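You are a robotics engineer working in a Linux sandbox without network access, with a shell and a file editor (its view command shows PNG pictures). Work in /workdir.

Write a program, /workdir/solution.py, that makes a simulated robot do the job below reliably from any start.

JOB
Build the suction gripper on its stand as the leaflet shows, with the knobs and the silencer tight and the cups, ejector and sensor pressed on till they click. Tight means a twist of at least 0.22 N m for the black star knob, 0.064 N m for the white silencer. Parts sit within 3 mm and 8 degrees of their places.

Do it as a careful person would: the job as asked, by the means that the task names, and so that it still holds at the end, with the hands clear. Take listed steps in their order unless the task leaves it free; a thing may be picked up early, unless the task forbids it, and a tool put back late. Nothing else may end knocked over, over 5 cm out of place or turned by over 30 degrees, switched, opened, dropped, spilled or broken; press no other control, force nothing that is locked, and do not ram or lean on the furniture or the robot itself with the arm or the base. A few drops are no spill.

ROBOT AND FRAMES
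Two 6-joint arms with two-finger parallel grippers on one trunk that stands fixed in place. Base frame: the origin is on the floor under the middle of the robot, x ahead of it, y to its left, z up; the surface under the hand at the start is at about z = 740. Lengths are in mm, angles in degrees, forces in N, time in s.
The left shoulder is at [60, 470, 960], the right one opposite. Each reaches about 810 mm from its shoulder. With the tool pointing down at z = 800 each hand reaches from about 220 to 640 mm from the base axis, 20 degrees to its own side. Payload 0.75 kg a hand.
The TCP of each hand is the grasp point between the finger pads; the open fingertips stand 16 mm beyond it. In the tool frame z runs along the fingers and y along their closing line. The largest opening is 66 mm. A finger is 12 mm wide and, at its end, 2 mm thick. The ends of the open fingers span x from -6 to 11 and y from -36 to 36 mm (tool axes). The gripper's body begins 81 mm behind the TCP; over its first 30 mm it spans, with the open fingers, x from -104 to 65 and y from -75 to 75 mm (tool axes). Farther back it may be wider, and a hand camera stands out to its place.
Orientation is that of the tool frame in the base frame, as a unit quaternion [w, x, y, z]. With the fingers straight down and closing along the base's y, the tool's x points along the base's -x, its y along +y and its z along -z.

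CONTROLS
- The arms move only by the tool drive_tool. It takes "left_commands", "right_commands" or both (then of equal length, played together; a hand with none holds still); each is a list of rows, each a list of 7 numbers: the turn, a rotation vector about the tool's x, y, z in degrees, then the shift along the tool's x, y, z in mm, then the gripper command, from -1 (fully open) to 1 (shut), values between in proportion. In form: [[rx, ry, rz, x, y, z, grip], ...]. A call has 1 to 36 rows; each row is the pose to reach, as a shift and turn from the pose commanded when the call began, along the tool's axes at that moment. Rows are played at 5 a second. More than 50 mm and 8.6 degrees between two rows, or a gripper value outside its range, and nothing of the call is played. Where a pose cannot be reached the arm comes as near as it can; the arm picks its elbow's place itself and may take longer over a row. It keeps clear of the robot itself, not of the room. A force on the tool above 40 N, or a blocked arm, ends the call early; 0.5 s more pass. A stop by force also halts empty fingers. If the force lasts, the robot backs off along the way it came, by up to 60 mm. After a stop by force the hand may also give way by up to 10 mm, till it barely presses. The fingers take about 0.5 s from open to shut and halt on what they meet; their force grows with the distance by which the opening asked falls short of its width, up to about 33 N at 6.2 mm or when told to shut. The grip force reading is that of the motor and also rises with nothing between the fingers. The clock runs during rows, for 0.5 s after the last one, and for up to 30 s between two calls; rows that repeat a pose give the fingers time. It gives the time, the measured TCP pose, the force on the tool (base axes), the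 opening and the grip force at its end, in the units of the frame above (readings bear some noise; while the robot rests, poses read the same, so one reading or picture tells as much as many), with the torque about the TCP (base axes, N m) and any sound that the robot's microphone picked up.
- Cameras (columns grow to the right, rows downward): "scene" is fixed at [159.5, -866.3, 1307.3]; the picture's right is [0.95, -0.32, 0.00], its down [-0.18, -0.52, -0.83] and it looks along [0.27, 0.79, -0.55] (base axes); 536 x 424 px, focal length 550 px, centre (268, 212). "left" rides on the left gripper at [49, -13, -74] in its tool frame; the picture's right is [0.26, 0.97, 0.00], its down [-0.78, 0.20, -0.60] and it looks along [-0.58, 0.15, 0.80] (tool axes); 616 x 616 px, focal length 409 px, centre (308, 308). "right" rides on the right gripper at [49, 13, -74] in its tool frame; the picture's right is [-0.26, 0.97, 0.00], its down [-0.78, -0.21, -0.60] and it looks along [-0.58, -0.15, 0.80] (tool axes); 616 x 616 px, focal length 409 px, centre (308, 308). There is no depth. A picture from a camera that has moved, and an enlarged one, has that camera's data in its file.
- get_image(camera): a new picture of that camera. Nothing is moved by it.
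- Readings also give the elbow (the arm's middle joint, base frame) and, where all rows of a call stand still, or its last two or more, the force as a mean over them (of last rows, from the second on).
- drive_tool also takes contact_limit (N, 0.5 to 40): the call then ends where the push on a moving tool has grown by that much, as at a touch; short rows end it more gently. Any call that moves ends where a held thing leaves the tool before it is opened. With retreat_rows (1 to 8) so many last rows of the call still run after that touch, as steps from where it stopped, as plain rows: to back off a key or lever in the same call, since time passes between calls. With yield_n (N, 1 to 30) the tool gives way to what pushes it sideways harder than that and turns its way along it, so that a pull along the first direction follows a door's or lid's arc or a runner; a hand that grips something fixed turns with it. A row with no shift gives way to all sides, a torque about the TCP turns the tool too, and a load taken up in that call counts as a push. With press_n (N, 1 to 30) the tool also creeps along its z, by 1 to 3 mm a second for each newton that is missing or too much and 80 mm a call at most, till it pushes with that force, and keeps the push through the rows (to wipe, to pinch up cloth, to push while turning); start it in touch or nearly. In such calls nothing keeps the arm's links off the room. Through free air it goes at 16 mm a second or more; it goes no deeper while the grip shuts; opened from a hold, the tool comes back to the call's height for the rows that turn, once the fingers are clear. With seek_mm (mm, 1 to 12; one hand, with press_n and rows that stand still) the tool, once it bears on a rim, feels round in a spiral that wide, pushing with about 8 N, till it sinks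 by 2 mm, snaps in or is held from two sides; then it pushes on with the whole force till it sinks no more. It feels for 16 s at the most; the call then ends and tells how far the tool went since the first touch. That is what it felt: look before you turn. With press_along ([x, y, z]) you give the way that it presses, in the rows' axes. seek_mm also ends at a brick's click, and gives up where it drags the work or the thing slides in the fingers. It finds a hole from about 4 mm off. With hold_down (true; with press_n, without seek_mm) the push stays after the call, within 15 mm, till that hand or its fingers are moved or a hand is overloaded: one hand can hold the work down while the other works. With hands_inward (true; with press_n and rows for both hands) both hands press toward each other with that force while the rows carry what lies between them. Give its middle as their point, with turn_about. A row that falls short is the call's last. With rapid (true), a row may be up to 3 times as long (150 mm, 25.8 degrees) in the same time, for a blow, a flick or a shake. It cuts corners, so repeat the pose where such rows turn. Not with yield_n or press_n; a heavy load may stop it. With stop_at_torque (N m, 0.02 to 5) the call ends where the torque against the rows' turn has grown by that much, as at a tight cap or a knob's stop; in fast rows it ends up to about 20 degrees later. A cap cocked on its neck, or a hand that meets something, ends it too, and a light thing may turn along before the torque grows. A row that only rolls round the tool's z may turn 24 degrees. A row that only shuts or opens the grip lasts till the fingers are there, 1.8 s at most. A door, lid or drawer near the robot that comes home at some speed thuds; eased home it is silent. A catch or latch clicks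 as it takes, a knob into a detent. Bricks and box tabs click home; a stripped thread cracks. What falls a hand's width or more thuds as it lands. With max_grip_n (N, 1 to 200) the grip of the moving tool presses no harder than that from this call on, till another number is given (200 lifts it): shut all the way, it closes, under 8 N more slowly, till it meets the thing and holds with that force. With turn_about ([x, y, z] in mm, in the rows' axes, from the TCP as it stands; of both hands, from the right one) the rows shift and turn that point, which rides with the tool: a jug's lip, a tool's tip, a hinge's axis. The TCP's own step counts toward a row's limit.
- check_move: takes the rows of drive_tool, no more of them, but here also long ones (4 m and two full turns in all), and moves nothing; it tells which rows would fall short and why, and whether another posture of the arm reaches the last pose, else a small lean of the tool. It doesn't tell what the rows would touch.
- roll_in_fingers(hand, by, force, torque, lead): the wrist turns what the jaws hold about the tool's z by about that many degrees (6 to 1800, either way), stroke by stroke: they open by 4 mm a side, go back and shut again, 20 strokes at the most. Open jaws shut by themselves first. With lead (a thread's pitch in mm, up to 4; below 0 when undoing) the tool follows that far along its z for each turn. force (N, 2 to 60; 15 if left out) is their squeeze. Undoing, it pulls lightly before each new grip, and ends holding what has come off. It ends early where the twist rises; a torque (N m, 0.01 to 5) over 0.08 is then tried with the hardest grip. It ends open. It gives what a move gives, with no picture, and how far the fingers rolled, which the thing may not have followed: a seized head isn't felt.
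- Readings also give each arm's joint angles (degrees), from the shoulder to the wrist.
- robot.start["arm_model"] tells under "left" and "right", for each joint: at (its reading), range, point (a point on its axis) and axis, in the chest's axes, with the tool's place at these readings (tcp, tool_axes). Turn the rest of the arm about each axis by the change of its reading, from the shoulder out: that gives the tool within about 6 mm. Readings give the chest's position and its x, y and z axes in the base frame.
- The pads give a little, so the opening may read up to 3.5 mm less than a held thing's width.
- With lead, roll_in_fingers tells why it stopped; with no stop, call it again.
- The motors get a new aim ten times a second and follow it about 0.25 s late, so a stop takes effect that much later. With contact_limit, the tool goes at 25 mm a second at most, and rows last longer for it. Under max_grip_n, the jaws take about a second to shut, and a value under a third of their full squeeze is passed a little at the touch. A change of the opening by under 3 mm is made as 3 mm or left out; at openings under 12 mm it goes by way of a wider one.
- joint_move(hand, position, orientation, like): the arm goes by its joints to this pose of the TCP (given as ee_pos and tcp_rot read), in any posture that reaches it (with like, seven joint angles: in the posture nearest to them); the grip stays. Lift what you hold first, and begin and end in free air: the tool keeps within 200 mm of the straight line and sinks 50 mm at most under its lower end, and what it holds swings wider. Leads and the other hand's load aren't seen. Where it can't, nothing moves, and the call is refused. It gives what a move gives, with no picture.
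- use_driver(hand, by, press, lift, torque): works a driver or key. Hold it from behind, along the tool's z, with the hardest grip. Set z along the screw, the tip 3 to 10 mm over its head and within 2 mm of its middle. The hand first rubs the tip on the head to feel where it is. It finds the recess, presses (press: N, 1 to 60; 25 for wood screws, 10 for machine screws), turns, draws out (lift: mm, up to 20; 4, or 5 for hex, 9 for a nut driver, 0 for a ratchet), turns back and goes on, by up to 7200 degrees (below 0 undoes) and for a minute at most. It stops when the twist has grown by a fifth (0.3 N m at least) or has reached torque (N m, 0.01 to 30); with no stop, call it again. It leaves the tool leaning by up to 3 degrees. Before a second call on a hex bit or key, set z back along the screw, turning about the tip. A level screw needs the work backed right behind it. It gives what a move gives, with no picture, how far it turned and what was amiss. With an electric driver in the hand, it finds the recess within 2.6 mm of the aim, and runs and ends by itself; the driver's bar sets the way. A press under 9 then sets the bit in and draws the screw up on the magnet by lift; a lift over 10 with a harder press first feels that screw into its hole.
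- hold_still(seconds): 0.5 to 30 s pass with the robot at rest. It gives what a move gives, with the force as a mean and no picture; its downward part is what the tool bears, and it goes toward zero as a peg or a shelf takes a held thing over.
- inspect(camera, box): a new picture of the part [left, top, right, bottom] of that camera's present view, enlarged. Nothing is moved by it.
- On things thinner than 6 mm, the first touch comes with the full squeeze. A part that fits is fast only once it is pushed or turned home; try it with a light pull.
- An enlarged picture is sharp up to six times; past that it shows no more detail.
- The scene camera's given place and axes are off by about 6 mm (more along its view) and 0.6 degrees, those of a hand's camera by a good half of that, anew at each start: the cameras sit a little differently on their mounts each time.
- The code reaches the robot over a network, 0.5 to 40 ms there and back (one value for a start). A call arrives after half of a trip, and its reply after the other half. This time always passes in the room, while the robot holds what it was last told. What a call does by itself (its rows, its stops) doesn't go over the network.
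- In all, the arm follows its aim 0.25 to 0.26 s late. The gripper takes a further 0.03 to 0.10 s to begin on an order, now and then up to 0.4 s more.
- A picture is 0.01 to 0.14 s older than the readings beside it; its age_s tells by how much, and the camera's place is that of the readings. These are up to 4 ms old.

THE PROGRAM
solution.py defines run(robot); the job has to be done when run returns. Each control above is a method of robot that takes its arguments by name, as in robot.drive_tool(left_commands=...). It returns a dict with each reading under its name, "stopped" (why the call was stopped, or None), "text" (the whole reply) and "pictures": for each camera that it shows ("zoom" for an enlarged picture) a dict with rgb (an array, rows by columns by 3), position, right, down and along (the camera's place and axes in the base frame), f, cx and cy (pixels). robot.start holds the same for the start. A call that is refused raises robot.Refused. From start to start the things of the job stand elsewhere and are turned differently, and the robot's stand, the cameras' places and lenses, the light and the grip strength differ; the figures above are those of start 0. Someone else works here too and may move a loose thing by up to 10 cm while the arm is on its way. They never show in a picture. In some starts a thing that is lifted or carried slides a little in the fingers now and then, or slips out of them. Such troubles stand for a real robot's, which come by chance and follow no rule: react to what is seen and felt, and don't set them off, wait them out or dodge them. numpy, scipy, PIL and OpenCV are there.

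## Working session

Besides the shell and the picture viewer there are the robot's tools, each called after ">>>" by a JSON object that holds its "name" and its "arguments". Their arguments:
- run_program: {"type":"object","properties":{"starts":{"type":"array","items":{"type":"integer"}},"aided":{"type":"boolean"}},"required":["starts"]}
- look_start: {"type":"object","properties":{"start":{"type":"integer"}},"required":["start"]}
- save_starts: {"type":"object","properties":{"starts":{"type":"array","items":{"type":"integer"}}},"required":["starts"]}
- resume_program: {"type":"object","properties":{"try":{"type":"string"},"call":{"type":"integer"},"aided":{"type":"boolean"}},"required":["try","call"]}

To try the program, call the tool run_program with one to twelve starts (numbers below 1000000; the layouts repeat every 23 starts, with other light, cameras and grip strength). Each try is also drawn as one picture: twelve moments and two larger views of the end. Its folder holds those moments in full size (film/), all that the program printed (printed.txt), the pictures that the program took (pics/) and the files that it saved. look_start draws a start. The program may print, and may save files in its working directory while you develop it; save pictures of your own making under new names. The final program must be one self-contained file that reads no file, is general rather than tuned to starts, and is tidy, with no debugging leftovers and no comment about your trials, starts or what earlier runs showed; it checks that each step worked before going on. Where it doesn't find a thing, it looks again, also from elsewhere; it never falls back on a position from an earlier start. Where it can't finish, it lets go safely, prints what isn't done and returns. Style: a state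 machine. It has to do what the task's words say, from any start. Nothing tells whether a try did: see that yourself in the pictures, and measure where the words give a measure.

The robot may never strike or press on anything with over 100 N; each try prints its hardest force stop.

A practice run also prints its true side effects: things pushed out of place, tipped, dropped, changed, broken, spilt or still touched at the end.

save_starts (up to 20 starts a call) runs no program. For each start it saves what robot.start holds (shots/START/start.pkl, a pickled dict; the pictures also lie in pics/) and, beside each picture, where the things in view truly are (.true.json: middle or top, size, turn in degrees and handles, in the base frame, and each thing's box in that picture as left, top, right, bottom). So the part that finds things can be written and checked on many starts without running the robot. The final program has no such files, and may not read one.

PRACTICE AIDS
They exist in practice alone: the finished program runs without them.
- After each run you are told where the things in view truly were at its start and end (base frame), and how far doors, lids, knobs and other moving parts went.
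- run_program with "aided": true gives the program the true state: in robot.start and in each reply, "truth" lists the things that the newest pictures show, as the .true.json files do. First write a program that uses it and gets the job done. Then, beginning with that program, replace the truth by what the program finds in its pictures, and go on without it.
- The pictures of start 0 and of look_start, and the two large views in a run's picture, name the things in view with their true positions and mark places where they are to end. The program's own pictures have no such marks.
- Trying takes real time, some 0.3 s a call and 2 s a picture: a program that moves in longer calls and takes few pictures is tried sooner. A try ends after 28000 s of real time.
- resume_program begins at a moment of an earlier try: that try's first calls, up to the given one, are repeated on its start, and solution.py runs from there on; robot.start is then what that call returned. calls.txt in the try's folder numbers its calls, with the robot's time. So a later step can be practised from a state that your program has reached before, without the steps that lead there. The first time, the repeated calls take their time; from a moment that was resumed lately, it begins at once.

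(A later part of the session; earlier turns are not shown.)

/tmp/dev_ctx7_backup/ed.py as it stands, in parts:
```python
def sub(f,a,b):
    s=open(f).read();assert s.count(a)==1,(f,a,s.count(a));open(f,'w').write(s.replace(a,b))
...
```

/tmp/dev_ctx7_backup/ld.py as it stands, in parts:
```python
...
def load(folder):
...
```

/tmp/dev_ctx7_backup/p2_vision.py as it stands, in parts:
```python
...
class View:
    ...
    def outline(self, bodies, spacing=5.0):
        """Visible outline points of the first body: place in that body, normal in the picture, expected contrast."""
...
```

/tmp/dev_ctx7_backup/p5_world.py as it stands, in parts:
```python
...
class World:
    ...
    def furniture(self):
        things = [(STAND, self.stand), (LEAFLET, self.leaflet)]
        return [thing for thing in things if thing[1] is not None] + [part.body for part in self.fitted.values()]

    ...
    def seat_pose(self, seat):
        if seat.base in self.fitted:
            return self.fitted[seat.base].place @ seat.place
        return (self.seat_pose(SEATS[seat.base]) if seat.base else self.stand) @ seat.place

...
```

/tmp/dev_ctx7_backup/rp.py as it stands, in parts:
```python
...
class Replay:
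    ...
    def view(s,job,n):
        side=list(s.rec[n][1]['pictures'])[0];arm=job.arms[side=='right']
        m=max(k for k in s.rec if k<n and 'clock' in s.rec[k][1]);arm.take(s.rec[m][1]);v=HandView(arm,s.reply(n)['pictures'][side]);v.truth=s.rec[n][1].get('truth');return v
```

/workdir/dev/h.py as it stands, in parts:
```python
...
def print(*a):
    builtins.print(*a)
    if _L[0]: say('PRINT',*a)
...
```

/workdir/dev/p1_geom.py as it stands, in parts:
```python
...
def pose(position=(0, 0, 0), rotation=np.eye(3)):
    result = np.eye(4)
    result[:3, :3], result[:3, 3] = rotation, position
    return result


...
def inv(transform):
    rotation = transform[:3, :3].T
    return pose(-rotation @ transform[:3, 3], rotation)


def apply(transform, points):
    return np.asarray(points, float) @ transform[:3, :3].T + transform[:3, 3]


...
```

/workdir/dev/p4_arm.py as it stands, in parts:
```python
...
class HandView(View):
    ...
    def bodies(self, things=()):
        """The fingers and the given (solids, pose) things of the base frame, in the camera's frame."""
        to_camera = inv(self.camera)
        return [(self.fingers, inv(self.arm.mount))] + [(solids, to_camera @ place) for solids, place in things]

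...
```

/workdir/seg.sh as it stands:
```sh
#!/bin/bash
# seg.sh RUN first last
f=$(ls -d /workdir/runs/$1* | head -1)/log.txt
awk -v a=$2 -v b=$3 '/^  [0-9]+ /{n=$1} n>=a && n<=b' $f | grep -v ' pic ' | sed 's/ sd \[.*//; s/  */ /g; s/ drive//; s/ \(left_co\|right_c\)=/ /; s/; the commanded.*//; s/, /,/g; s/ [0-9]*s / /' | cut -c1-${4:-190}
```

```bash
cd /workdir; ./seg.sh 036_start11 80 112 200; cat dev/vn.py
```

```text
 80 l 9 p[392.7,449.3,778.8] F[1.5,1.0,3.07] M[0.06,0.11,-0.13] w40.0 g0.0 
 81 l 9 p[393.8,449.5,778.5] F[0.59,0.51,2.25] M[-0.05,0.06,-0.04] w40.0 g0.0 
 82 l 7 p[393.7,449.6,758.6] F[-2.64,0.3,3.01] M[0.05,0.12,0.06] w40.0 g0.2 
 83 l 3 p[394.4,449.6,757.1] F[-1.84,-0.23,2.77] M[-0.03,-0.09,0.1] w40.0 g0.1 
 84 l 2 max_gri=200 p[394.4,449.6,757.0] F[-2.19,-0.09,2.81] M[-0.04,0.04,0.01] w25.4 g32.3 
 closed 25.40 [-0. 0.1 0.1 0.3 -0.6 0.3]
 85 l 7 p[391.9,449.8,782.9] F[3.05,0.1,-6.99] M[-0.03,-0.11,-0.03] w25.4 g32.6 
align left cross arm @85
 86 l 33 p[350.8,243.6,845.3] F[1.54,-1.15,1.39] M[0.08,0.01,0.06] w25.4 g32.9 
 load sup 0.96 n 385 err 0.32
 in hand [ 0.4 -0.2 -0.1 -0.4 0.9 -1. ]
 stand sup 0.91 n 311 err 0.47
 drift [-0. 0. -0. -0.1 0.3 0.2]
 base sup 0.95 n 213 err 0.45
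 base [ 0. 0. -0. 0. 0. 0.1]
 OFFSET [-1.3 3.6 36.9] [ 0.3 -0.4 -0.3]
 88 l 9 p[354.0,241.2,836.0] F[1.91,-0.3,1.76] M[0.08,0.05,-0.12] w25.4 g32.9 
 89 l 9 p[352.6,240.7,836.9] F[1.91,-0.63,1.99] M[0.1,0.06,-0.11] w25.4 g33.1 
 load sup 0.94 n 371 err 0.32
 in hand [ 0.4 -0.1 -0.1 -0.8 0.9 -0.9]
 stand sup 0.82 n 286 err 0.33
 drift [-0. 0. 0. -0.1 0.3 0.3]
 base sup 0.84 n 189 err 0.31
 base [ 0.1 0. -0. -0. 0. 0.1]
 OFFSET [ 0.8 0.6 28.2] [-0. -0. 0.1]
 91 l 9 p[351.7,239.9,836.5] F[1.52,0.02,1.69] M[0.11,0.04,-0.09] w25.4 g33.3 
 load sup 0.94 n 368 err 0.32
 in hand [ 0.4 -0.1 -0.1 -0.9 0.9 -0.9]
 stand sup 0.81 n 268 err 0.32
 drift [ 0. 0. 0. -0.2 0. 0.2]
 base sup 0.83 n 186 err 0.26
 base [ 0.1 0. -0. 0. 0. 0.1]
 OFFSET [ 0.1 0.1 27.9] [-0.2 0.2 -0.1]
insert left cross arm @92
 93 l 6 p[352.9,239.3,830.0] F[-0.71,1.21,13.24] M[0.22,0.21,0.01] w25.4 g32.8 
 load sup 0.94 n 381 err 0.31
 in hand [ 0.4 -0.1 -0.1 -0.9 1. -0.8]
 stand sup 0.78 n 261 err 0.30
 drift [ 0. 0. 0. -0. 0.3 0. ]
 base sup 0.81 n 182 err 0.18
 base [ 0. 0. -0. 0. 0. 0.1]
 OFFSET [ 1.2 -0.9 21.6] [-0.5 -0.2 -0. ]
 95 l 5 p[353.1,239.3,829.9] F[-2.36,1.9,21.39] M[0.29,0.29,0.03] w25.4 g32.6 
 load sup 0.94 n 382 err 0.29
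 in hand [ 0.4 -0.1 -0.2 -0.9 0.9 -0.9]
 stand sup 0.77 n 259 err 0.25
 drift [ 0. 0. 0. 0.1 0.4 -0. ]
 base sup 0.80 n 181 err 0.15
 base [ 0. 0. -0.1 0.1 0. 0.1]
 OFFSET [ 1.3 -0.9 21.6] [-0.5 -0.3 -0. ]
 97 l 5 p[351.4,240.4,836.5] F[-0.83,0.48,-7.35] M[0.01,-0.11,-0.01] w25.4 g32.9 
align left cross arm @97
 98 l 15 p[351.8,239.8,846.6] F[0.82,-1.55,1.78] M[0.04,0.11,0.02] w25.4 g33.3 
 load sup 0.95 n 375 err 0.35
 in hand [ 0.4 -0. -0.2 -0.7 0.9 -1.1]
 stand sup 0.95 n 327 err 0.46
 drift [-0.1 0. 0. 0.1 0. 0.2]
 base sup 0.98 n 237 err 0.47
 base [ 0. 0. -0.1 0.1 0. 0.1]
 OFFSET [-0.2 -0.2 38.3] [-0.5 -0.1 0.1]
 100 l 9 p[351.9,239.7,836.6] F[1.85,-0.47,1.89] M[0.11,0.06,-0.14] w25.4 g32.6 
 load sup 0.94 n 368 err 0.34
 in hand [ 0.4 -0. -0.2 -0.9 0.9 -1. ]
 stand sup 0.83 n 275 err 0.31
 drift [ 0. 0. 0. -0. 0.1 0.5]
 base sup 0.84 n 189 err 0.29
 base [ 0. 0. -0. 0. 0. 0.1]
 OFFSET [ 0.1 -0.2 27.9] [-0.1 0.2 0.1]
insert left cross arm @101
 102 l 6 p[352.9,239.1,830.1] F[-0.64,0.91,13.55] M[0.21,0.2,0.04] w25.4 g32.9 
 load sup 0.95 n 383 err 0.29
 in hand [ 0.3 -0.1 -0.2 -0.8 0.9 -0.9]
 stand sup 0.77 n 259 err 0.24
 drift [0. 0. 0.1 0.2 0.3 0.2]
 base sup 0.80 n 180 err 0.16
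 base [ 0. 0. -0.1 0.1 0. 0.1]
 OFFSET [ 0.8 -1. 21.7] [-0.2 -0.1 0. ]
 104 l 5 p[353.5,239.0,830.3] F[-2.35,2.5,21.36] M[0.3,0.29,-0.02] w25.4 g32.8 
 load sup 0.99 n 91 err 0.25
 in hand [ 0.3 0.5 0.1 -0.2 1. -0.9]
 stand sup 0.78 n 261 err 0.24
 drift [0. 0.1 0. 0.3 0.6 0.4]
 base sup 0.80 n 181 err 0.15
 base [ 0. 0. -0.1 0.1 0. 0. ]
 OFFSET [ 0.4 -1.5 21.5] [-0.4 0.3 -0.2]
 106 l 5 p[352.3,239.7,837.5] F[-0.14,0.54,-7.08] M[-0.09,-0.05,-0.04] w25.4 g32.9 
align left cross arm @106
 107 l 15 p[352.4,241.4,846.9] F[0.82,-1.36,1.64] M[0.11,0.04,-0.02] w25.4 g33.5 
 load0 sup 0.00 n 0 err inf
 load sup 0.00 n 0 err inf
 in hand [ 0.3 0.6 1.1 -2.3 2.4 -3.1]
 PRINT left cross arm,align: the part does not show in the fingers
recover left cross arm @108
 109 l 8 p[352.1,241.2,877.1] F[-0.83,0.15,-7.09] M[-0.03,-0.13,0.05] w25.4 g32.9 
align left cross arm @109
 110 l 15 p[353.5,240.4,848.3] F[1.3,-1.15,1.6] M[0.02,0.13,0.0] w25.4 g33.0 
 load0 sup 0.00 n 0 err inf
 load sup 0.00 n 0 err inf
 in hand [ 0.3 0.6 1.1 -2.3 2.4 -3. ]
 PRINT left cross arm,align: the part does not show in the fingers
recover left cross arm @111
 112 l 8 p[353.2,240.4,877.6] F[-0.84,0.66,-7.01] M[-0.08,-0.02,0.01] w25.4 g33.2 
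align left cross arm @112
"""vn.py RUN call[:x0,y0,x1,y1] ...  -> m.png with the fits' marks"""
import sys,pickle,glob,cv2,numpy as np
from PIL import Image
run=sys.argv[1];run=run if '/' in run else sorted(glob.glob(f'/workdir/runs/{run}*'))[0]
rec,notes=pickle.load(open(run+'/rec.pkl','rb'))
first=rec[0][0]-1
def pic(n):
    fs=sorted(f for f in glob.glob(run+'/pics/*.png') if not f.split('/')[-1].startswith('000'))
    have=[(c,k) for c,_,r in rec for k in r.get('pictures',{})]
    fs=fs[len(fs)-len(have):]
    return np.array(Image.open(fs[[c for c,k in have].index(n)]).convert('RGB'))
if __name__=='__main__':
    S=420;ims=[]
    for a in sys.argv[2:]:
        if a.startswith('s='): S=int(a[2:]);continue
        n,_,b=a.partition(':');raw=n.endswith('r');n=int(n.rstrip('r'));im=pic(n);x0,y0,x1,y1=map(int,b.split(',')) if b else (0,0,616,616)
        k=S/max(x1-x0,y1-y0);im=cv2.resize(im[y0:y1,x0:x1],None,fx=k,fy=k,interpolation=cv2.INTER_AREA if k<1 else cv2.INTER_CUBIC)
        for c,tag,pts,good in notes:
            if c==n and not raw:
                for u,g in zip(pts,good): cv2.circle(im,tuple(np.int32(((u-(x0,y0)+.5)*k-.5)*16)),10,((0,255,255) if tag=='load' else (0,255,0)) if g else (255,0,255),-1,cv2.LINE_AA,4)
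        cv2.putText(im,str(n),(3,14),0,.5,(255,255,0),1,cv2.LINE_AA);m=np.zeros((S,S,3),np.uint8);m[:im.shape[0],:im.shape[1]]=im[:S,:S];ims.append(m)
    cols=min(len(ims),max(1,1300//S));ims+=[0*ims[0]]*(-len(ims)%cols)
    Image.fromarray(np.vstack([np.hstack(ims[i:i+cols]) for i in range(0,len(ims),cols)])).save('/workdir/m.png')
```

```bash
cd /workdir; cat dev/p2_vision.py
```

```text
# ---------------------------------------------------------------- edges in pictures

# Look of each material: red against green, yellow against blue, brightness.
LOOKS = {
    "table": (-0.04, 0.0, 0.0), "metal": (0.0, -0.02, 0.0), "steel": (0.0, 0.0, 0.0),
    "cream": (0.0, 0.17, 0.0), "brass": (0.25, 0.75, 0.0), "yellow": (0.2, 0.75, 0.0),
    "red": (1.2, 0.5, 0.0), "blue": (-0.45, -0.85, 0.0), "navy": (-0.05, -0.6, 0.0), "green": (-0.6, 0.1, 0.0),
    "grey": (0.0, -0.11, 0.0), "white": (0.0, 0.0, 0.15), "black": (0.0, 0.0, -0.4), "unknown": (0.0, 0.0, 0.0),
}


def edge_strength(change, contrast):
    """How much a change of look across an edge (0 to 1) speaks for an edge with the expected contrast."""
    expected = (change * contrast).sum(-1) / np.maximum((contrast ** 2).sum(-1), 0.02)
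    return np.maximum(np.tanh(expected / 0.3), 0.6 * np.tanh(norm(change, axis=-1) / 0.05) * (expected > -0.1))


class View:
    """A picture with its optics; points are given in the camera's frame."""

    def __init__(self, picture, gains=(1.0, 1.0, 1.0)):
        self.rgb = picture["rgb"]
        self.f = float(picture["f"])
        self.centre = np.array([picture["cx"], picture["cy"]]) - 0.5
        self.read = pose(picture["position"], nearest_rotation([picture[k] for k in ("right", "down", "along")]))
        self.size = np.array(self.rgb.shape[1::-1])
        self.balance(gains)

    def balance(self, gains):
        self.colour = cv2.GaussianBlur(self.rgb.astype(np.float32), (0, 0), 0.7) * np.float32(gains)
        red, green, blue = cv2.split(self.colour)
        self.light = (red + green + blue) / 3
        level = self.light + 18
        self.looks = cv2.merge([(red - green) / level, ((red + green) / 2 - blue) / level, 0.3 * np.log(level)])

    def project(self, points):
        points = np.asarray(points, float)
        return self.centre + self.f * points[..., :2] / np.maximum(points[..., 2:], 1.0)

    def rays(self, pixels):
        pixels = np.asarray(pixels, float)
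        return np.concatenate([(pixels - self.centre) / self.f, np.ones(pixels.shape[:-1] + (1,))], axis=-1)

    def inside(self, pixels, margin=0.0):
        return np.all((pixels >= margin) & (pixels <= self.size - 1 - margin), axis=-1)

    def sample(self, image, pixels):
        pixels = np.float32(pixels)
        return cv2.remap(image, pixels[..., 0], pixels[..., 1], cv2.INTER_LINEAR, borderMode=cv2.BORDER_REPLICATE)

    def strips(self, image, pixels, normals, offsets):
        """The image along each normal, averaged over a strip three pixels wide."""
        lines = pixels[:, None] + offsets[None, :, None] * normals[:, None]
        tangents = (normals[:, ::-1] * (1, -1))[:, None]
        return sum(self.sample(image, lines + side * tangents) for side in (-1, 0, 1)) / 3

    def cast(self, bodies, pixels):
        """Index of the first solid behind each pixel (-1 for none), counted through the (solids, pose) bodies."""
        rays = self.rays(pixels)
        depth, hit, index = np.full(len(rays), np.inf), np.full(len(rays), -1), -1
        for solids, place in bodies:
            eye, local = inv(place)[:3, 3], rays @ place[:3, :3]
            for solid in solids:
                index += 1
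                corners = apply(place, solid.corners)
                if corners[:, 2].max() < 2:
                    continue
                near = np.arange(len(rays))
                if corners[:, 2].min() > 2:
                    outline = self.project(corners)
                    near = np.flatnonzero(np.all((pixels >= outline.min(0)) & (pixels <= outline.max(0)), axis=1))
                if not len(near):
                    continue
                slope = local[near] @ solid.planes[:, :3].T
                crossing = -(solid.planes[:, :3] @ eye + solid.planes[:, 3]) / np.where(slope == 0, 1e-12, slope)
                enter = np.where(slope < 0, crossing, 0).max(1)
                leave = np.where(slope >= 0, crossing, np.inf).min(1)
                first = (enter < leave) & (enter < depth[near])
                depth[near[first]], hit[near[first]] = enter[first], index
        return hit

    def outline(self, bodies, spacing=5.0):
        """Visible outline points of the first body: place in that body, normal in the picture, expected contrast."""
        solids, place = bodies[0]
        points, normals, owners, sources = [], [], [], []
        for index, solid in enumerate(solids):
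            corners = apply(place, solid.corners)
            pixels = self.project(corners)
            outside = np.any(pixels.max(0) < 0) or np.any(pixels.min(0) > self.size)
            if outside or corners[:, 2].min() < 15 or solid.material == "unknown":
                continue
            start = cv2.convexHull(np.float32(pixels), returnPoints=False).ravel()
            end = np.roll(start, -1)
            sides = pixels[end] - pixels[start]
            reached = np.r_[0, np.cumsum(norm(sides, axis=1))]
            count = max(8, int(reached[-1] / spacing))
            along = (np.arange(count) + 0.5) * reached[-1] / count
            side = np.searchsorted(reached, along) - 1
            share = ((along - reached[side]) / (reached[side + 1] - reached[side]))[:, None]
            points.append(solid.corners[start[side]] * (1 - share) + solid.corners[end[side]] * share)
            normals.append(unit(sides[side][:, ::-1] * (1, -1)))
            owners.append(np.full(count, index))
            sources.append(np.c_[np.full(count, index), start[side], end[side], share])
        if not points:
            return np.zeros((0, 3)), np.zeros((0, 2)), np.zeros((0, 3))
        points, normals, owners, sources = map(np.concatenate, (points, normals, owners, sources))
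        pixels = self.project(apply(place, points))
        keep = self.inside(pixels, 4)
        points, normals, owners, pixels, sources = (a[keep] for a in (points, normals, owners, pixels, sources))
        offsets = (-0.6, -1.8, 0.6, 2.5)
        hits = self.cast(bodies, np.vstack([pixels + d * normals for d in offsets])).reshape(len(offsets), -1)
        names = np.array([s.material for group, _ in bodies for s in group] + ["table"])
        looks = np.array([LOOKS[name] for name in names])
        contrast = looks[hits[0]] - looks[hits[2]]
        keep = (hits[0] == owners) & (names[hits[0]] == names[hits[1]]) & (names[hits[2]] == names[hits[3]])
        inner, outer = names[hits[0]], names[hits[2]]
        keep &= ((norm(contrast, axis=1) > 0.09) | (inner == "steel")) & (inner != outer) & (outer != "unknown")
        self.sources = sources[keep]
        return points[keep], normals[keep], contrast[keep]

    def edges(self, pixels, normals, contrast, reach):
        """Offset along each normal to the likeliest edge, and how clear that edge is."""
        offsets = np.arange(-reach - 1.5, reach + 1.51, 0.5)
        looks = self.strips(self.looks, pixels, normals, offsets)
        strength = edge_strength(looks[:, :-4] - looks[:, 4:], contrast[:, None])
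        peaks = (strength[:, 1:-1] >= strength[:, :-2]) & (strength[:, 1:-1] >= strength[:, 2:])
        strength, offsets = strength[:, 1:-1] * peaks, offsets[3:-3]
        best, rows = (strength * (1 - 0.4 * (offsets / reach) ** 2)).argmax(1), np.arange(len(pixels))
        clarity, found = np.clip((strength[rows, best] - 0.15) / 0.5, 0, 1), offsets[best]
        # Plain colours mix evenly across an edge, so they place it without bias.
        colours = self.strips(self.colour, pixels + found[:, None] * normals, normals, np.arange(-2.5, 2.51, 0.5))
        profile = np.einsum("ijk,ik->ij", colours, unit(colours[:, 1] - colours[:, -2]))
        drop = profile[:, :-2] - profile[:, 2:]
        best = drop[:, 1:-1].argmax(1) + 1
        before, top, after = drop[rows, best - 1], drop[rows, best], drop[rows, best + 1]
        fine = np.clip(0.5 * (before - after) / np.minimum(before - 2 * top + after, -1e-6), -0.5, 0.5)
        return found + 0.5 * (best - 4 + fine), clarity

    def slide(self, bodies, reach):
        """Moves the first body across the line of sight, by up to reach pixels, to where its outline fits best."""
        place = bodies[0][1]
        points, normals, contrast = self.outline(bodies, 4.0)
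        if len(points) < 8:
            return place, 0.0
        points, normals, contrast = (a[::len(points) // 120 + 1] for a in (points, normals, contrast))
        seen = apply(place, points)
        steps = np.arange(-(reach // 1.5), reach // 1.5 + 1) * 1.5
        moves = np.stack(np.meshgrid(steps, steps), axis=-1).reshape(-1, 2)
        pixels, across = self.project(seen)[:, None] + moves, 1.3 * normals[:, None]
        change = self.sample(self.looks, pixels - across) - self.sample(self.looks, pixels + across)
        merit = edge_strength(change, contrast[:, None]).mean(0) * (1 - 0.1 * (norm(moves, axis=1) / reach) ** 2)
        best = merit.argmax()
        return shift(*moves[best] * seen[:, 2].mean() / self.f) @ place, float(merit[best])


class Fit:
    """Pose of a body in the camera's frame, refined from a guess by the edges of its outline.

    spread is the guess's uncertainty about and along the axes of the frame `axes` (given in the body).
    """

    def __init__(self, view, solids, guess, spread, others=(), reaches=(6, 3, 2), axes=np.eye(4), start=None, spacing=4.0):
        prior = np.diag(1 / np.square(np.asarray(spread, float)))
        self.place, self.information = guess if start is None else start, prior
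        self.count, self.support, self.error = 0, 0.0, np.inf
        for reach in reaches:
            points, normals, contrast = view.outline([(solids, self.place), *others], spacing)
            self.expected = len(points)
            if len(points) < 8:
                return
            pixels = view.project(apply(self.place, points))
            offsets, clarity = view.edges(pixels, normals, contrast, reach)
            targets = (pixels * normals).sum(1) + offsets
            local = apply(inv(axes), points)
            for scale in np.geomspace(max(reach / 2, 0.6), max(reach / 6, 0.6), 5):
                frame = self.place @ axes
                seen = apply(frame, local)
                miss = targets - (view.project(seen) * normals).sum(1)
                slope = np.c_[normals, -(normals * seen[:, :2]).sum(1) / seen[:, 2]] * view.f / seen[:, 2:]
                slope = slope @ frame[:3, :3]
                slope = np.c_[np.radians(np.cross(local, slope)), slope]
                weight = 0.6 * clarity / (1 + (miss / scale) ** 2) ** 2 / (1 + scale ** 2)
                self.information = prior + (slope.T * weight) @ slope
                pull = prior @ step_vector(inv(guess @ axes) @ frame)
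                change = np.linalg.solve(self.information, slope.T @ (weight * miss) - pull)
                self.place = frame @ step(change) @ inv(axes)
        good = (clarity > 0.3) & (abs(miss) < 1.3)
        weight = np.where(norm(contrast, axis=1) > 0.09, 1.0, np.where(good, 0.5, 0.1))  # bare steel may not show at all
        self.count, self.support = int(good.sum()), float(np.average(good, weights=weight))
        self.error = float(np.sqrt(np.mean(miss[good] ** 2))) if good.any() else np.inf
        self.marks = points, normals, targets, good

    @property
    def spread(self):
        return np.sqrt(np.diag(np.linalg.inv(self.information)))


def track(view, solids, guess, spread, others, axes=np.eye(4), reach=8.0, variants=(np.eye(4),)):
    """The best fit of a body within reach (in mm) of a guess, or of variants of it given in the frame `axes`."""
    fits = []
    for variant in variants:
        start = guess @ axes @ variant @ inv(axes)
        slid, _ = view.slide([(solids, start), *others], reach * view.f / (guess @ axes)[2, 3])
        for begin in (slid, start) if variant is variants[0] else (slid,):
            fits.append(Fit(view, solids, guess, spread, others, (9, 5, 3, 2), axes, begin))
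            if fits[-1].support > 0.88 and len(variants) == 1:
                return fits[-1]
    return max(fits, key=lambda fit: fit.support - 0.2 * min(fit.error, 2))
```

```bash
cd /workdir; python3 dev/vn.py 036_start11 s=420 103 105 108; cat dev/p1_geom.py
```

```text
"""Builds the suction gripper on its stand, in the order of the leaflet.

The hand cameras fit solid models of the stand, the parts and the fingers to the edges in their pictures.
These fits calibrate the arms and guide every grasp and every insertion. A state machine takes each part
from the table to its seat, checks the outcome and repeats the steps that failed.
Lengths are in mm, angles in degrees, forces in N.
"""
import copy
import itertools
import re

import cv2
import numpy as np
from scipy.optimize import least_squares, linear_sum_assignment
from scipy.spatial import ConvexHull
from scipy.spatial.transform import Rotation

TABLE = 740.0
TIP = np.array([3.6, 0.0, 15.5])  # middle between the fingertips, in the tool frame
EX, EY, EZ = np.eye(3)
norm = np.linalg.norm


# ---------------------------------------------------------------- poses

def turn(vector):
    """Rotation matrix of a rotation vector."""
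    return cv2.Rodrigues(np.radians(np.asarray(vector, float)))[0]


def turn_vector(matrix):
    return np.degrees(Rotation.from_matrix(matrix[:3, :3]).as_rotvec())


def nearest_rotation(axes):
    left, _, right = np.linalg.svd(np.array(axes, float).T)
    return left @ right


def pose(position=(0, 0, 0), rotation=np.eye(3)):
    result = np.eye(4)
    result[:3, :3], result[:3, 3] = rotation, position
    return result


def shift(x=0.0, y=0.0, z=0.0):
    return pose((x, y, z))


def spin(x=0.0, y=0.0, z=0.0):
    return pose(rotation=turn((x, y, z)))


def step(vector):
    """Pose made of a rotation vector and a shift."""
    return pose(vector[3:6], turn(vector[:3]))


def step_vector(transform):
    return np.r_[turn_vector(transform), transform[:3, 3]]


def inv(transform):
    rotation = transform[:3, :3].T
    return pose(-rotation @ transform[:3, 3], rotation)


def apply(transform, points):
    return np.asarray(points, float) @ transform[:3, :3].T + transform[:3, 3]


def unit(vector):
    return vector / np.maximum(norm(vector, axis=-1, keepdims=True), 1e-9)


def wrap(angle, period=360.0):
    return (angle + period / 2) % period - period / 2


def heading(vector):
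    return float(np.degrees(np.arctan2(vector[1], vector[0])))


def angle_between(a, b):
    return float(np.degrees(np.arccos(np.clip(unit(a) @ unit(b), -1, 1))))


def align(a, b):
    """Smallest rotation that takes direction a to direction b."""
    return turn(unit(np.cross(a, b)) * angle_between(a, b))


def tool_down(position, yaw):
    """Tool pose with the fingers down; the hand camera looks along the heading yaw."""
    return pose(position, turn((0, 0, yaw)) @ np.diag([-1.0, 1.0, -1.0]))


# ---------------------------------------------------------------- solids

class Solid:
    """A convex body of one material."""

    def __init__(self, material, corners):
        self.material = material
        self.corners = np.asarray(corners, float)
        self.hull = ConvexHull(self.corners)
        self.planes = np.unique(self.hull.equations.round(5), axis=0)


def surface(solids, spacing):
    """Points spread over the faces of solids."""
    points = [solid.corners for solid in solids]
    for solid in solids:
        for a, b, c in solid.corners[solid.hull.simplices]:
            count = int(norm([b - a, c - a, c - b], axis=1).max() / spacing) + 1
            i, j = np.tril_indices(count + 1)
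            points.append(a + (np.outer(i - j, b - a) + np.outer(j, c - a)) / count)
    points = np.vstack(points)
    return points[np.unique(np.floor(points / spacing), axis=0, return_index=True)[1]]


def box(material, xs, ys, zs):
    return Solid(material, [(x, y, z) for x in xs for y in ys for z in zs])


def chamfered(material, half_length, half_width, height, chamfer):
    extents = np.array([half_length, half_width, height / 2]) - chamfer * (1 - np.eye(3))
    return Solid(material, np.vstack([extents * signs for signs in itertools.product((1, -1), repeat=3)]) + height / 2 * EZ)


def round_solid(material, rings, centre=(0, 0), sides=24):
    """A solid of revolution through the given (radius, height) rings."""
    angles = np.arange(sides) * 2 * np.pi / sides
    circle = np.c_[np.cos(angles), np.sin(angles)] * 2 / (1 + np.cos(np.pi / sides))
    return Solid(material, np.vstack([np.c_[centre + r * circle, np.full(sides, z)] for r, z in rings]))


def rod(material, radius, bottom, top, centre=(0, 0), sides=24):
    return round_solid(material, [(radius, bottom), (radius, top)], centre, sides)


def finger_tips(width, material="unknown"):
    """The tapered ends of both fingers in the tool frame."""
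    tip = [(x, y, TIP[2]) for x in (-1.3, 8.5) for y in (0.1, 1.7)]
    root = [(x, y, -40.0) for x in (-21.7, 19.3) for y in (5.7, 26.3)]
    return [Solid(material, [(x, side * (width / 2 + y), z) for x, y, z in tip + root]) for side in (1, -1)]


def finger_roots(width):
    """The thick ends of both fingers, which hide the lower part of a hand camera's picture."""
    section = [(-24, -36), (19, -38), (27, -43), (31, -52), (28, -62), (-24, -78), (18, -78)]
    return [Solid("unknown", [(x, side * (width / 2 + y), z) for x, z in section for y in (5, 30)]) for side in (1, -1)]


FINGER = np.vstack([surface(finger_tips(0)[:1], 4.0), surface(finger_roots(0)[:1], 10.0)])
PALM = surface([box("unknown", (-24, 24), (-77, 77), (-112, -78)), box("unknown", (20, 66), (-24, 24), (-112, -79)),
                box("unknown", (41, 57), (-21, 21), (-80, -72)), box("unknown", (-106, -20), (-25, 25), (-145, -100)),
                rod("unknown", 42, -240, -112, sides=8)], 12.0)


def hand_points(width):
    """Points on the hand's surface in the tool frame."""
    finger = FINGER + (0, width / 2, 0)
    return np.vstack([finger, finger * (1, -1, 1), PALM])


# ---------------------------------------------------------------- the stand and the parts

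PLATE, BEAM = 11.0, 50.0  # tops of the stand's plate and of the beam, above the table
STUD_Y, PIN_X, FRAME_Y, RING_Y = 110.0, 66.0, 28.0, -46.0
BAR, PIN_TOP = 12.0, 58.0  # heights on a cross arm


def cradle_solids():
    solids = [box("metal", (-90, 90), (-180, 180), (3, PLATE)), rod("unknown", 32, PLATE, 35, sides=12)]
    for end in (1, -1):
        solids += [box("cream", (-35.8, 35.8), (end * 60.3, end * 159.7), (PLATE, 35)),
                   box("cream", (-20, 20), (end * 150.5, end * 159.7), (35, 44))]
        for side in (1, -1):
            solids += [rod("cream", 10.8, PLATE, BEAM - 1, (side * PIN_X, end * STUD_Y), 16),
                       rod("black", 4.8, PLATE, PLATE + 0.4, (side * 75, end * 165), 12),
                       box("cream", (side * 25.5, side * 35.8), (end * 60.3, end * 84.7), (35, 44))]
    return solids


def beam_solids():
    solids = [box("metal", (-24, 24), (-149, 149), (BEAM - 1.5, BEAM)), box("unknown", (-24, 24), (-149, 149), (35, BEAM - 1.5))]
    for end in (1, -1):
        solids += [rod("unknown", 4.2, BEAM, BEAM + 22, (0, end * STUD_Y), 8),
                   box("black", (end * 11.8, end * 13.9), (FRAME_Y - 30.9, FRAME_Y + 30.9), (BEAM, BEAM + 5.5)),
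                   box("black", (-13.9, 13.9), (FRAME_Y + end * 28.8, FRAME_Y + end * 30.9), (BEAM, BEAM + 5.5))]
        solids += [box("unknown", (-24, 24), end * STUD_Y + side * np.array([14.0, 18.5]), (BEAM, BEAM + 3)) for side in (1, -1)]
    for start in range(0, 360, 30):
        angles = np.radians([start, start + 15, start + 30])
        wall = [(13.4, a) for a in angles] + [(10.1, a) for a in angles[::2]]
        solids.append(Solid("black", [(r * np.cos(a), RING_Y + r * np.sin(a), z)
                                      for r, a in wall for z in (BEAM, BEAM + 12)]))
    return solids


def lobe(middle):
    """A sixth of a star knob's head."""
    rim = [(turn((0, 0, middle + angle))[:2, 0], 16.45 + 1.4 * np.cos(np.radians(6 * angle))) for angle in (-30, -13, -6, 0, 6, 13, 30)]
    corners = [(*way * (radius - less), z) for way, radius in rim for less, z in ((0.8, 14), (0, 14.7), (0, 23.7), (2.6, 26))]
    return Solid("black", corners + [(0, 0, 14), (0, 0, 26)])


CRADLE, ON_BEAM = cradle_solids(), beam_solids()  # the beam has a little play in its cradle
STAND = CRADLE + ON_BEAM
SHEET = np.array([424.0, 300.0, 27.0])  # the leaflet's width and height, and how far it leans back
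SHEET_RISE = SHEET[1] * np.array([np.sin(np.radians(SHEET[2])), 0, np.cos(np.radians(SHEET[2]))])
LEAFLET = [Solid("white", [corner + (0, side * SHEET[0] / 2, 0) for side in (1, -1)
                           for corner in (np.zeros(3), SHEET_RISE, SHEET_RISE * (1, 1, 0))])]

# Each part stands on the origin of its frame with z up, as it sits in the finished gripper.
SHAPES = {
    "arm": [box("red", (-85, 85), (-13, 13), (0, BAR))]
    + [round_solid("steel", [(3.9, BAR), (3.9, PIN_TOP - 1.5), (2.5, PIN_TOP)], (x, 0), 16) for x in (PIN_X, -PIN_X)],
    "knob": [rod("black", 9, 0, 14)] + [lobe(angle) for angle in range(0, 360, 60)],
    "sensor": [round_solid("steel", [(8, 0), (9, 1), (9, 36)]), round_solid("yellow", [(8.4, 36), (8.4, 43.3), (7.7, 44)])],
    "ejector": [chamfered("grey", 28, 11, 26, 0.8), round_solid("brass", [(3.7, 26), (3.7, 33.9), (2.5, 35)])]
    + [rod("navy", 5.5, 26, 29, (x, 0), 16) for x in (20, -20)],
    "silencer": [rod("black", 9, 0, 9.7), round_solid("white", [(8.9, 9.7), (8.9, 32.6), (7.5, 34)])],
    "spring": [rod("green", 6.5, 0, 22)],
    "collar": [rod("brass", 8, 0, 12)] + [rod("unknown", 4.6, z - 0.05, z + 0.05, sides=12) for z in (0, 12)],
    "cup": [rod("blue", 8.9, 0, 12.4)] + [round_solid("blue", [(9, z - 3), (13.45, z), (9, z + 3)]) for z in (15.4, 21.5)]
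    + [round_solid("blue", [(9, 23.5), (14.9, 28.5), (14.9, 29)])],
}
HEIGHTS = {kind: max(solid.corners[:, 2].max() for solid in solids) for kind, solids in SHAPES.items()}
SKINS = {kind: surface(solids, 4.0) for kind, solids in SHAPES.items()}
PERIODS = {"arm": 180, "ejector": 180}  # the other parts fit their seats however they are turned
REVERSIBLE = ("spring", "collar")


def squashed(kind, width, direction):
    """The solids of a part between fingers that close along a direction in the part; a cup gives under them."""
    if kind != "cup" or width > 25:
        return SHAPES[kind]
    warp = np.eye(3) - (28 - width) / 32 * np.outer(direction, direction)
    return [Solid(solid.material, solid.corners @ warp) for solid in SHAPES[kind]]


def nearest_twin(kind, place, like):
    """Of the poses that a part's symmetry makes alike, the one that is turned most nearly like another."""
    relative = inv(place) @ like
    yaw = heading((relative[0, 0] + relative[1, 1], relative[1, 0] - relative[0, 1]))
    return place @ spin(z=yaw - wrap(yaw, PERIODS[kind]) if kind in PERIODS else yaw)


def resting(kind, tilt=(0, 0, 0)):
    """Pose of a part that rests on a level surface, with its middle above the origin."""
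    place = spin(*tilt) @ shift(z=-HEIGHTS[kind] / 2)
    return shift(z=-min(apply(place, solid.corners)[:, 2].min() for solid in SHAPES[kind])) @ place


# The ways in which a part can rest besides standing upright.
TILTS = {"arm": [(101, 0, 0)], "knob": [(0, 90, 0), (0, 180, 0)], "ejector": [(90, 0, 0), (0, 90, 0)],
         "cup": [(0, 80, 0), (0, 180, 0)]}
RESTS = {kind: [resting(kind, tilt) for tilt in [(0, 0, 0)] + TILTS.get(kind, [(0, 90, 0)])] for kind in SHAPES}
```

View /workdir/m.png

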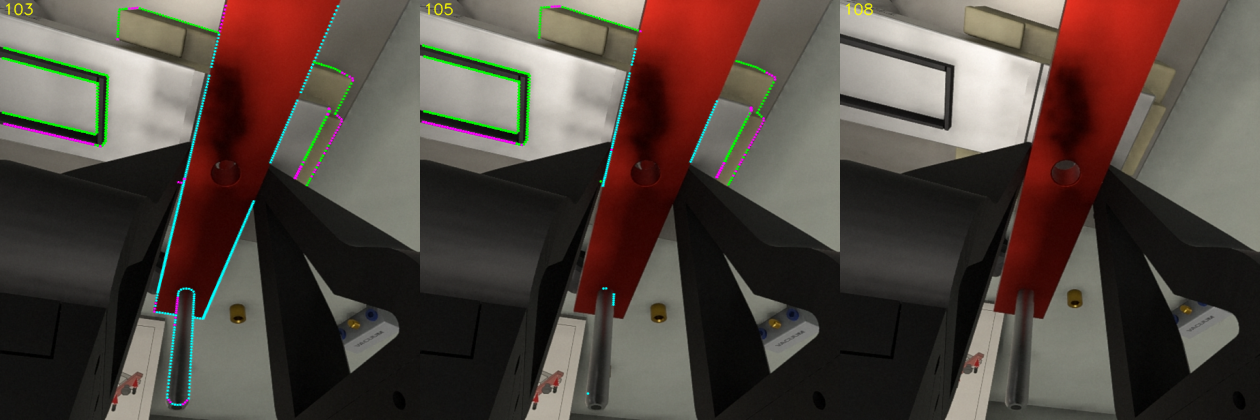

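```bash
cd /workdir/dev; cat rp.py; cat t43.py | head -30; cat mk.sh; ls ../runs/036_start11/ck_10*
```

```text
"""offline replay of a recorded run"""
from dv import *
exec(compile(open(os.path.dirname(os.path.abspath(__file__))+'/h.py').read(),'h.py','exec'))
np.set_printoptions(precision=2,suppress=True,linewidth=170)
def folder(run): return run if '/' in run else sorted(glob.glob(f'/workdir/runs/{run}*'))[0]
class Replay:
    class Refused(Exception): pass
    def __init__(s,run):
        s.dir=folder(run);s.start=pickle.load(open(s.dir+'/start.pkl','rb'));s.rec={n:(k,r) for n,k,r in pickle.load(open(s.dir+'/rec.pkl','rb'))[0]};s.n=0
        fs=sorted(f for f in glob.glob(s.dir+'/pics/*.png') if not f.split('/')[-1].startswith('000'))
        have=[(n,c) for n,(_,r) in s.rec.items() for c in r.get('pictures',{})];s.files=dict(zip(have,fs[len(fs)-len(have):]))
    def reply(s,n):
        r=dict(s.rec[n][1]);r['pictures']={c:dict(p,rgb=np.array(Image.open(s.files[n,c]).convert('RGB'))) for c,p in r.get('pictures',{}).items()};return r
    def __getattr__(s,k):
        def call(**kw):
            s.n+=1;assert s.rec[s.n][0]==k,(s.n,k,s.rec[s.n][0]);return s.reply(s.n)
        return call
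    def job(s,n,state='*'):
        """the job at the last checkpoint at or before call n"""
        fs=glob.glob(s.dir+f'/ck_*_{state}.pkl');f=max((f for f in fs if int(f.split('ck_')[1].split('_')[0])<=n),key=lambda f:(int(f.split('ck_')[1].split('_')[0]),os.path.getmtime(f)))
        job,s.state=_load(f,s);s.n=_N[0];return job
    def view(s,job,n):
        side=list(s.rec[n][1]['pictures'])[0];arm=job.arms[side=='right']
        m=max(k for k in s.rec if k<n and 'clock' in s.rec[k][1]);arm.take(s.rec[m][1]);v=HandView(arm,s.reply(n)['pictures'][side]);v.truth=s.rec[n][1].get('truth');return v
from rp import *
R=Replay('034_start11');ims=[]
job=R.job(50,'choose');w=job.world
pics=[n for n in R.rec if R.rec[n][0]=='get_image' and n<50]
c=[]
for n in pics:
    v=R.view(job,n)
    for e in (1,-1):
        p=apply(w.stand,(0,e*STUD_Y,BEAM+12));s=v.camera[:3,3]-p
        if v.inside(v.pixels(p),60) and not v.hidden(v.bodies(),10)[tuple(np.int32(v.pixels(p))[::-1])]: c.append((norm(s[:2])/norm(s)**2,n,e))
for _,n,e in sorted(c)[::-1][:3]:
    v=R.view(job,n);fit=track(v,STAND,inv(v.camera)@w.stand,[0.3,0.3,0.3,2,2,1.5],v.bodies(),shift(0,e*STUD_Y,BEAM),6.0)
    im=cv2.resize(v.rgb,None,fx=6,fy=6,interpolation=cv2.INTER_CUBIC);wire(im,v,[rod('x',4.2,BEAM+h,BEAM+h+0.01,(0,e*STUD_Y)) for h in (0,25)],fit.place,scale=6)
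    ims.append(cv2.getRectSubPix(im,(400,400),tuple(map(float,v.project(apply(fit.place,(0,e*STUD_Y,BEAM+12)))*6))))
for n in (94,96):
    job=R.job(n,'insert');v=R.view(job,n);arm=v.arm
    im=cv2.resize(v.rgb,None,fx=3,fy=3,interpolation=cv2.INTER_CUBIC)
    ims.append(cv2.getRectSubPix(im,(400,400),tuple(map(float,v.pixels(apply(v.tool,(0,0,5)))*3))))
sheet(ims,cols=5,scale=0.7)
#!/bin/bash
# mk.sh [RESUME checkpoint] [extra file]
cd /workdir/dev; cat p[0-9]_*.py h.py > ../solution.py
echo "RESUME='$1'" >> ../solution.py
echo "def STOP(job,state): return False" >> ../solution.py
echo "def SETUP(robot): pass" >> ../solution.py
[ -n "$2" ] && cat $2 >> ../solution.py
python3 -c "import ast;ast.parse(open('/workdir/solution.py').read())"
../runs/036_start11/ck_101_insert.pkl
../runs/036_start11/ck_106_align.pkl
../runs/036_start11/ck_108_recover.pkl
../runs/036_start11/ck_109_align.pkl
```

```bash
cd /workdir/dev; cat > t44.py <<'E'
from rp import *
R=Replay('036_start11')
job=R.job(106,'align');v=R.view(job,108);arm=v.arm;load=arm.load
others=v.bodies(job.world.furniture());place=inv(arm.mount)@load.place
print(len(v.outline([(arm.load_solids,place)])[0]),len(v.outline([(arm.load_solids,place),*others])[0]))
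for s in arm.load_solids: print(s.material,apply(place,s.corners)[:,2].min(),apply(place,s.corners)[:,2].max())
for k,(solids,p) in enumerate([(arm.load_solids,place)]+others):
    eye=inv(p)[:3,3]
    for s in solids:
        d=(s.planes[:,:3]@eye+s.planes[:,3]).max()
        if d<8: print(k,s.material,d)
print(load.place, arm.mount)
E
python3 t44.py
```

```text
63 57
red 45.236558147767774 158.94124380161784
steel 98.22092561752595 138.63511912574552
steel 20.34337448748954 60.757567995709124
[[-1.02 -0.   -0.02  2.68]
 [ 0.    1.    0.01  0.68]
 [ 0.   -0.   -1.01 18.72]
 [ 0.    0.    0.    1.  ]] [[  0.25  -0.77  -0.58  48.89]
 [  0.97   0.21   0.15 -16.45]
 [  0.    -0.6    0.8  -78.03]
 [  0.     0.     0.     1.  ]]
```

```bash
cd /workdir/dev; cat > t45.py <<'E'
from rp import *
import sys
R=Replay(sys.argv[1])
a,b=map(int,sys.argv[2:4])
first=True
for n in range(a,b):
    if n not in R.rec: continue
    k,r=R.rec[n]
    t=r.get('truth')
    if k=='get_image' and t:
        if first: print([ (x['name'] if isinstance(x,dict) else x) for x in t]); print(t[0]); first=False
        print(n,[(x['name'][:12],x.get('middle',x.get('top')),x.get('turn')) for x in t if any(w in x['name'] for w in sys.argv[4:])])
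E
python3 t45.py 036_start11 86 106 cross beam; cat ed.py
```

```text
['green spring', 'red cross arm', 'red cross arm', 'green spring', 'green spring', 'brass collar', 'brass collar', 'green spring', 'blue suction cup', 'blue suction cup', 'black star knob', 'blue suction cup', 'grey vacuum ejector', 'black star knob', 'white silencer', 'part sensor']
{'name': 'green spring', 'centre': [496.0, 4.0, 751.0], 'size': [13.0, 13.0, 22.0], 'yaw': -93.0, 'tilt': 0, 'foot_top_z': [740.0, 762.0]}
87 [('red cross ar', None, None), ('red cross ar', None, None)]
90 [('red cross ar', None, None), ('red cross ar', None, None)]
92 [('red cross ar', None, None), ('red cross ar', None, None)]
94 [('red cross ar', None, None), ('red cross ar', None, None)]
96 [('red cross ar', None, None), ('red cross ar', None, None)]
99 [('red cross ar', None, None), ('red cross ar', None, None)]
101 [('red cross ar', None, None), ('red cross ar', None, None)]
103 [('red cross ar', None, None), ('red cross ar', None, None)]
105 [('red cross ar', None, None), ('red cross ar', None, None)]
def sub(f,a,b):
    s=open(f).read();assert s.count(a)==1,(f,a,s.count(a));open(f,'w').write(s.replace(a,b))
def cut(f,a,b,new):
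    """replace from the start of a up to the start of b"""
    s=open(f).read();assert s.count(a)==1,(f,a,s.count(a));i=s.index(a);j=s.index(b,i+1) if b else len(s);open(f,'w').write(s[:i]+new+s[j:])
```

```bash
cd /workdir/dev; python3 - <<'E'
from ed import *
sub('p1_geom.py','''def inv(transform):
    rotation = transform[:3, :3].T
    return pose(-rotation @ transform[:3, 3], rotation)


''','')
sub('p1_geom.py','norm = np.linalg.norm\n','norm, inv = np.linalg.norm, np.linalg.inv\n')
E
grep -n "inv(" p[3-8]*.py | grep -v "inv([a-z_.]*)" | head -20
cat > t45.py <<'E'
from rp import *
import sys
R=Replay(sys.argv[1])
a,b=map(int,sys.argv[2:4])
for n in range(a,b):
    if n not in R.rec: continue
    k,r=R.rec[n]
    t=r.get('truth')
    if k=='get_image' and t:
        print(n,[(x['name'][:12],x['centre'],x['yaw'],x['tilt']) for x in t if any(w in x['name'] for w in sys.argv[4:]) and x['centre'][2]>790])
E
python3 t45.py 036_start11 86 106 cross beam;python3 t45.py 036_start11 130 160 cross beam;  python3 - <<'E'
from rp import *
R=Replay('036_start11');job=R.job(106,'align');print(job.world.seat_pose(job.seat)[:3,3],job.goal[:3,3],job.world.stand)
print([ (x['name'],x['centre'],x['yaw']) for x in R.start['truth'] if 'beam' in x['name'] or 'stand' in x['name']])
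E
```

```text
p4_arm.py:25:        self.given_mount = inv(self.chain.forward(self.joints)) @ View(robot.start["pictures"][side]).read
p4_arm.py:91:            origin, rows = inv(self.chain.forward(self.command)), []
p5_world.py:103:            misses = [weight @ step_vector(inv(view.camera @ fit.place @ beam) @ self.stand @ beam)
p5_world.py:178:    return inv(refine(max(fits, key=lambda fit: fit.support - 0.2 * fit.error).place, (3, 2, 2)).place)
87 [('red cross ar', [345.0, 243.0, 858.0], 90.0, 0)]
90 [('red cross ar', [347.0, 240.0, 849.0], 90.0, 0)]
92 [('red cross ar', [346.0, 239.0, 849.0], 90.0, 0)]
94 [('red cross ar', [347.0, 239.0, 843.0], 90.0, 0)]
96 [('red cross ar', [347.0, 238.0, 843.0], 90.0, 1)]
99 [('red cross ar', [346.0, 239.0, 859.0], 90.0, 0)]
101 [('red cross ar', [346.0, 239.0, 849.0], 90.0, 0)]
103 [('red cross ar', [347.0, 238.0, 843.0], 90.0, 0)]
105 [('red cross ar', [348.0, 238.0, 843.0], 90.0, 0)]
130 []
138 [('red cross ar', [352.0, 242.0, 858.0], 90.0, 1)]
141 [('red cross ar', [353.0, 241.0, 849.0], 90.0, 0)]
143 [('red cross ar', [354.0, 241.0, 843.0], 90.0, 1)]
145 [('red cross ar', [356.0, 241.0, 843.0], 90.0, 1)]
148 [('red cross ar', [354.0, 240.0, 859.0], 90.0, 2)]
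151 [('red cross ar', [353.0, 241.0, 849.0], 90.0, 1)]
153 [('red cross ar', [353.0, 241.0, 843.0], 90.0, 1)]
155 [('red cross ar', [355.0, 240.0, 843.0], 90.0, 0)]
158 [('red cross ar', [353.0, 240.0, 858.0], 90.0, 3)]
[350.4 240.  790. ] [350.77 240.56 790.44] [[  1.     0.     0.   350.21]
 [ -0.     1.     0.   130.  ]
 [  0.     0.     1.   740.  ]
 [  0.     0.     0.     1.  ]]
[]
```

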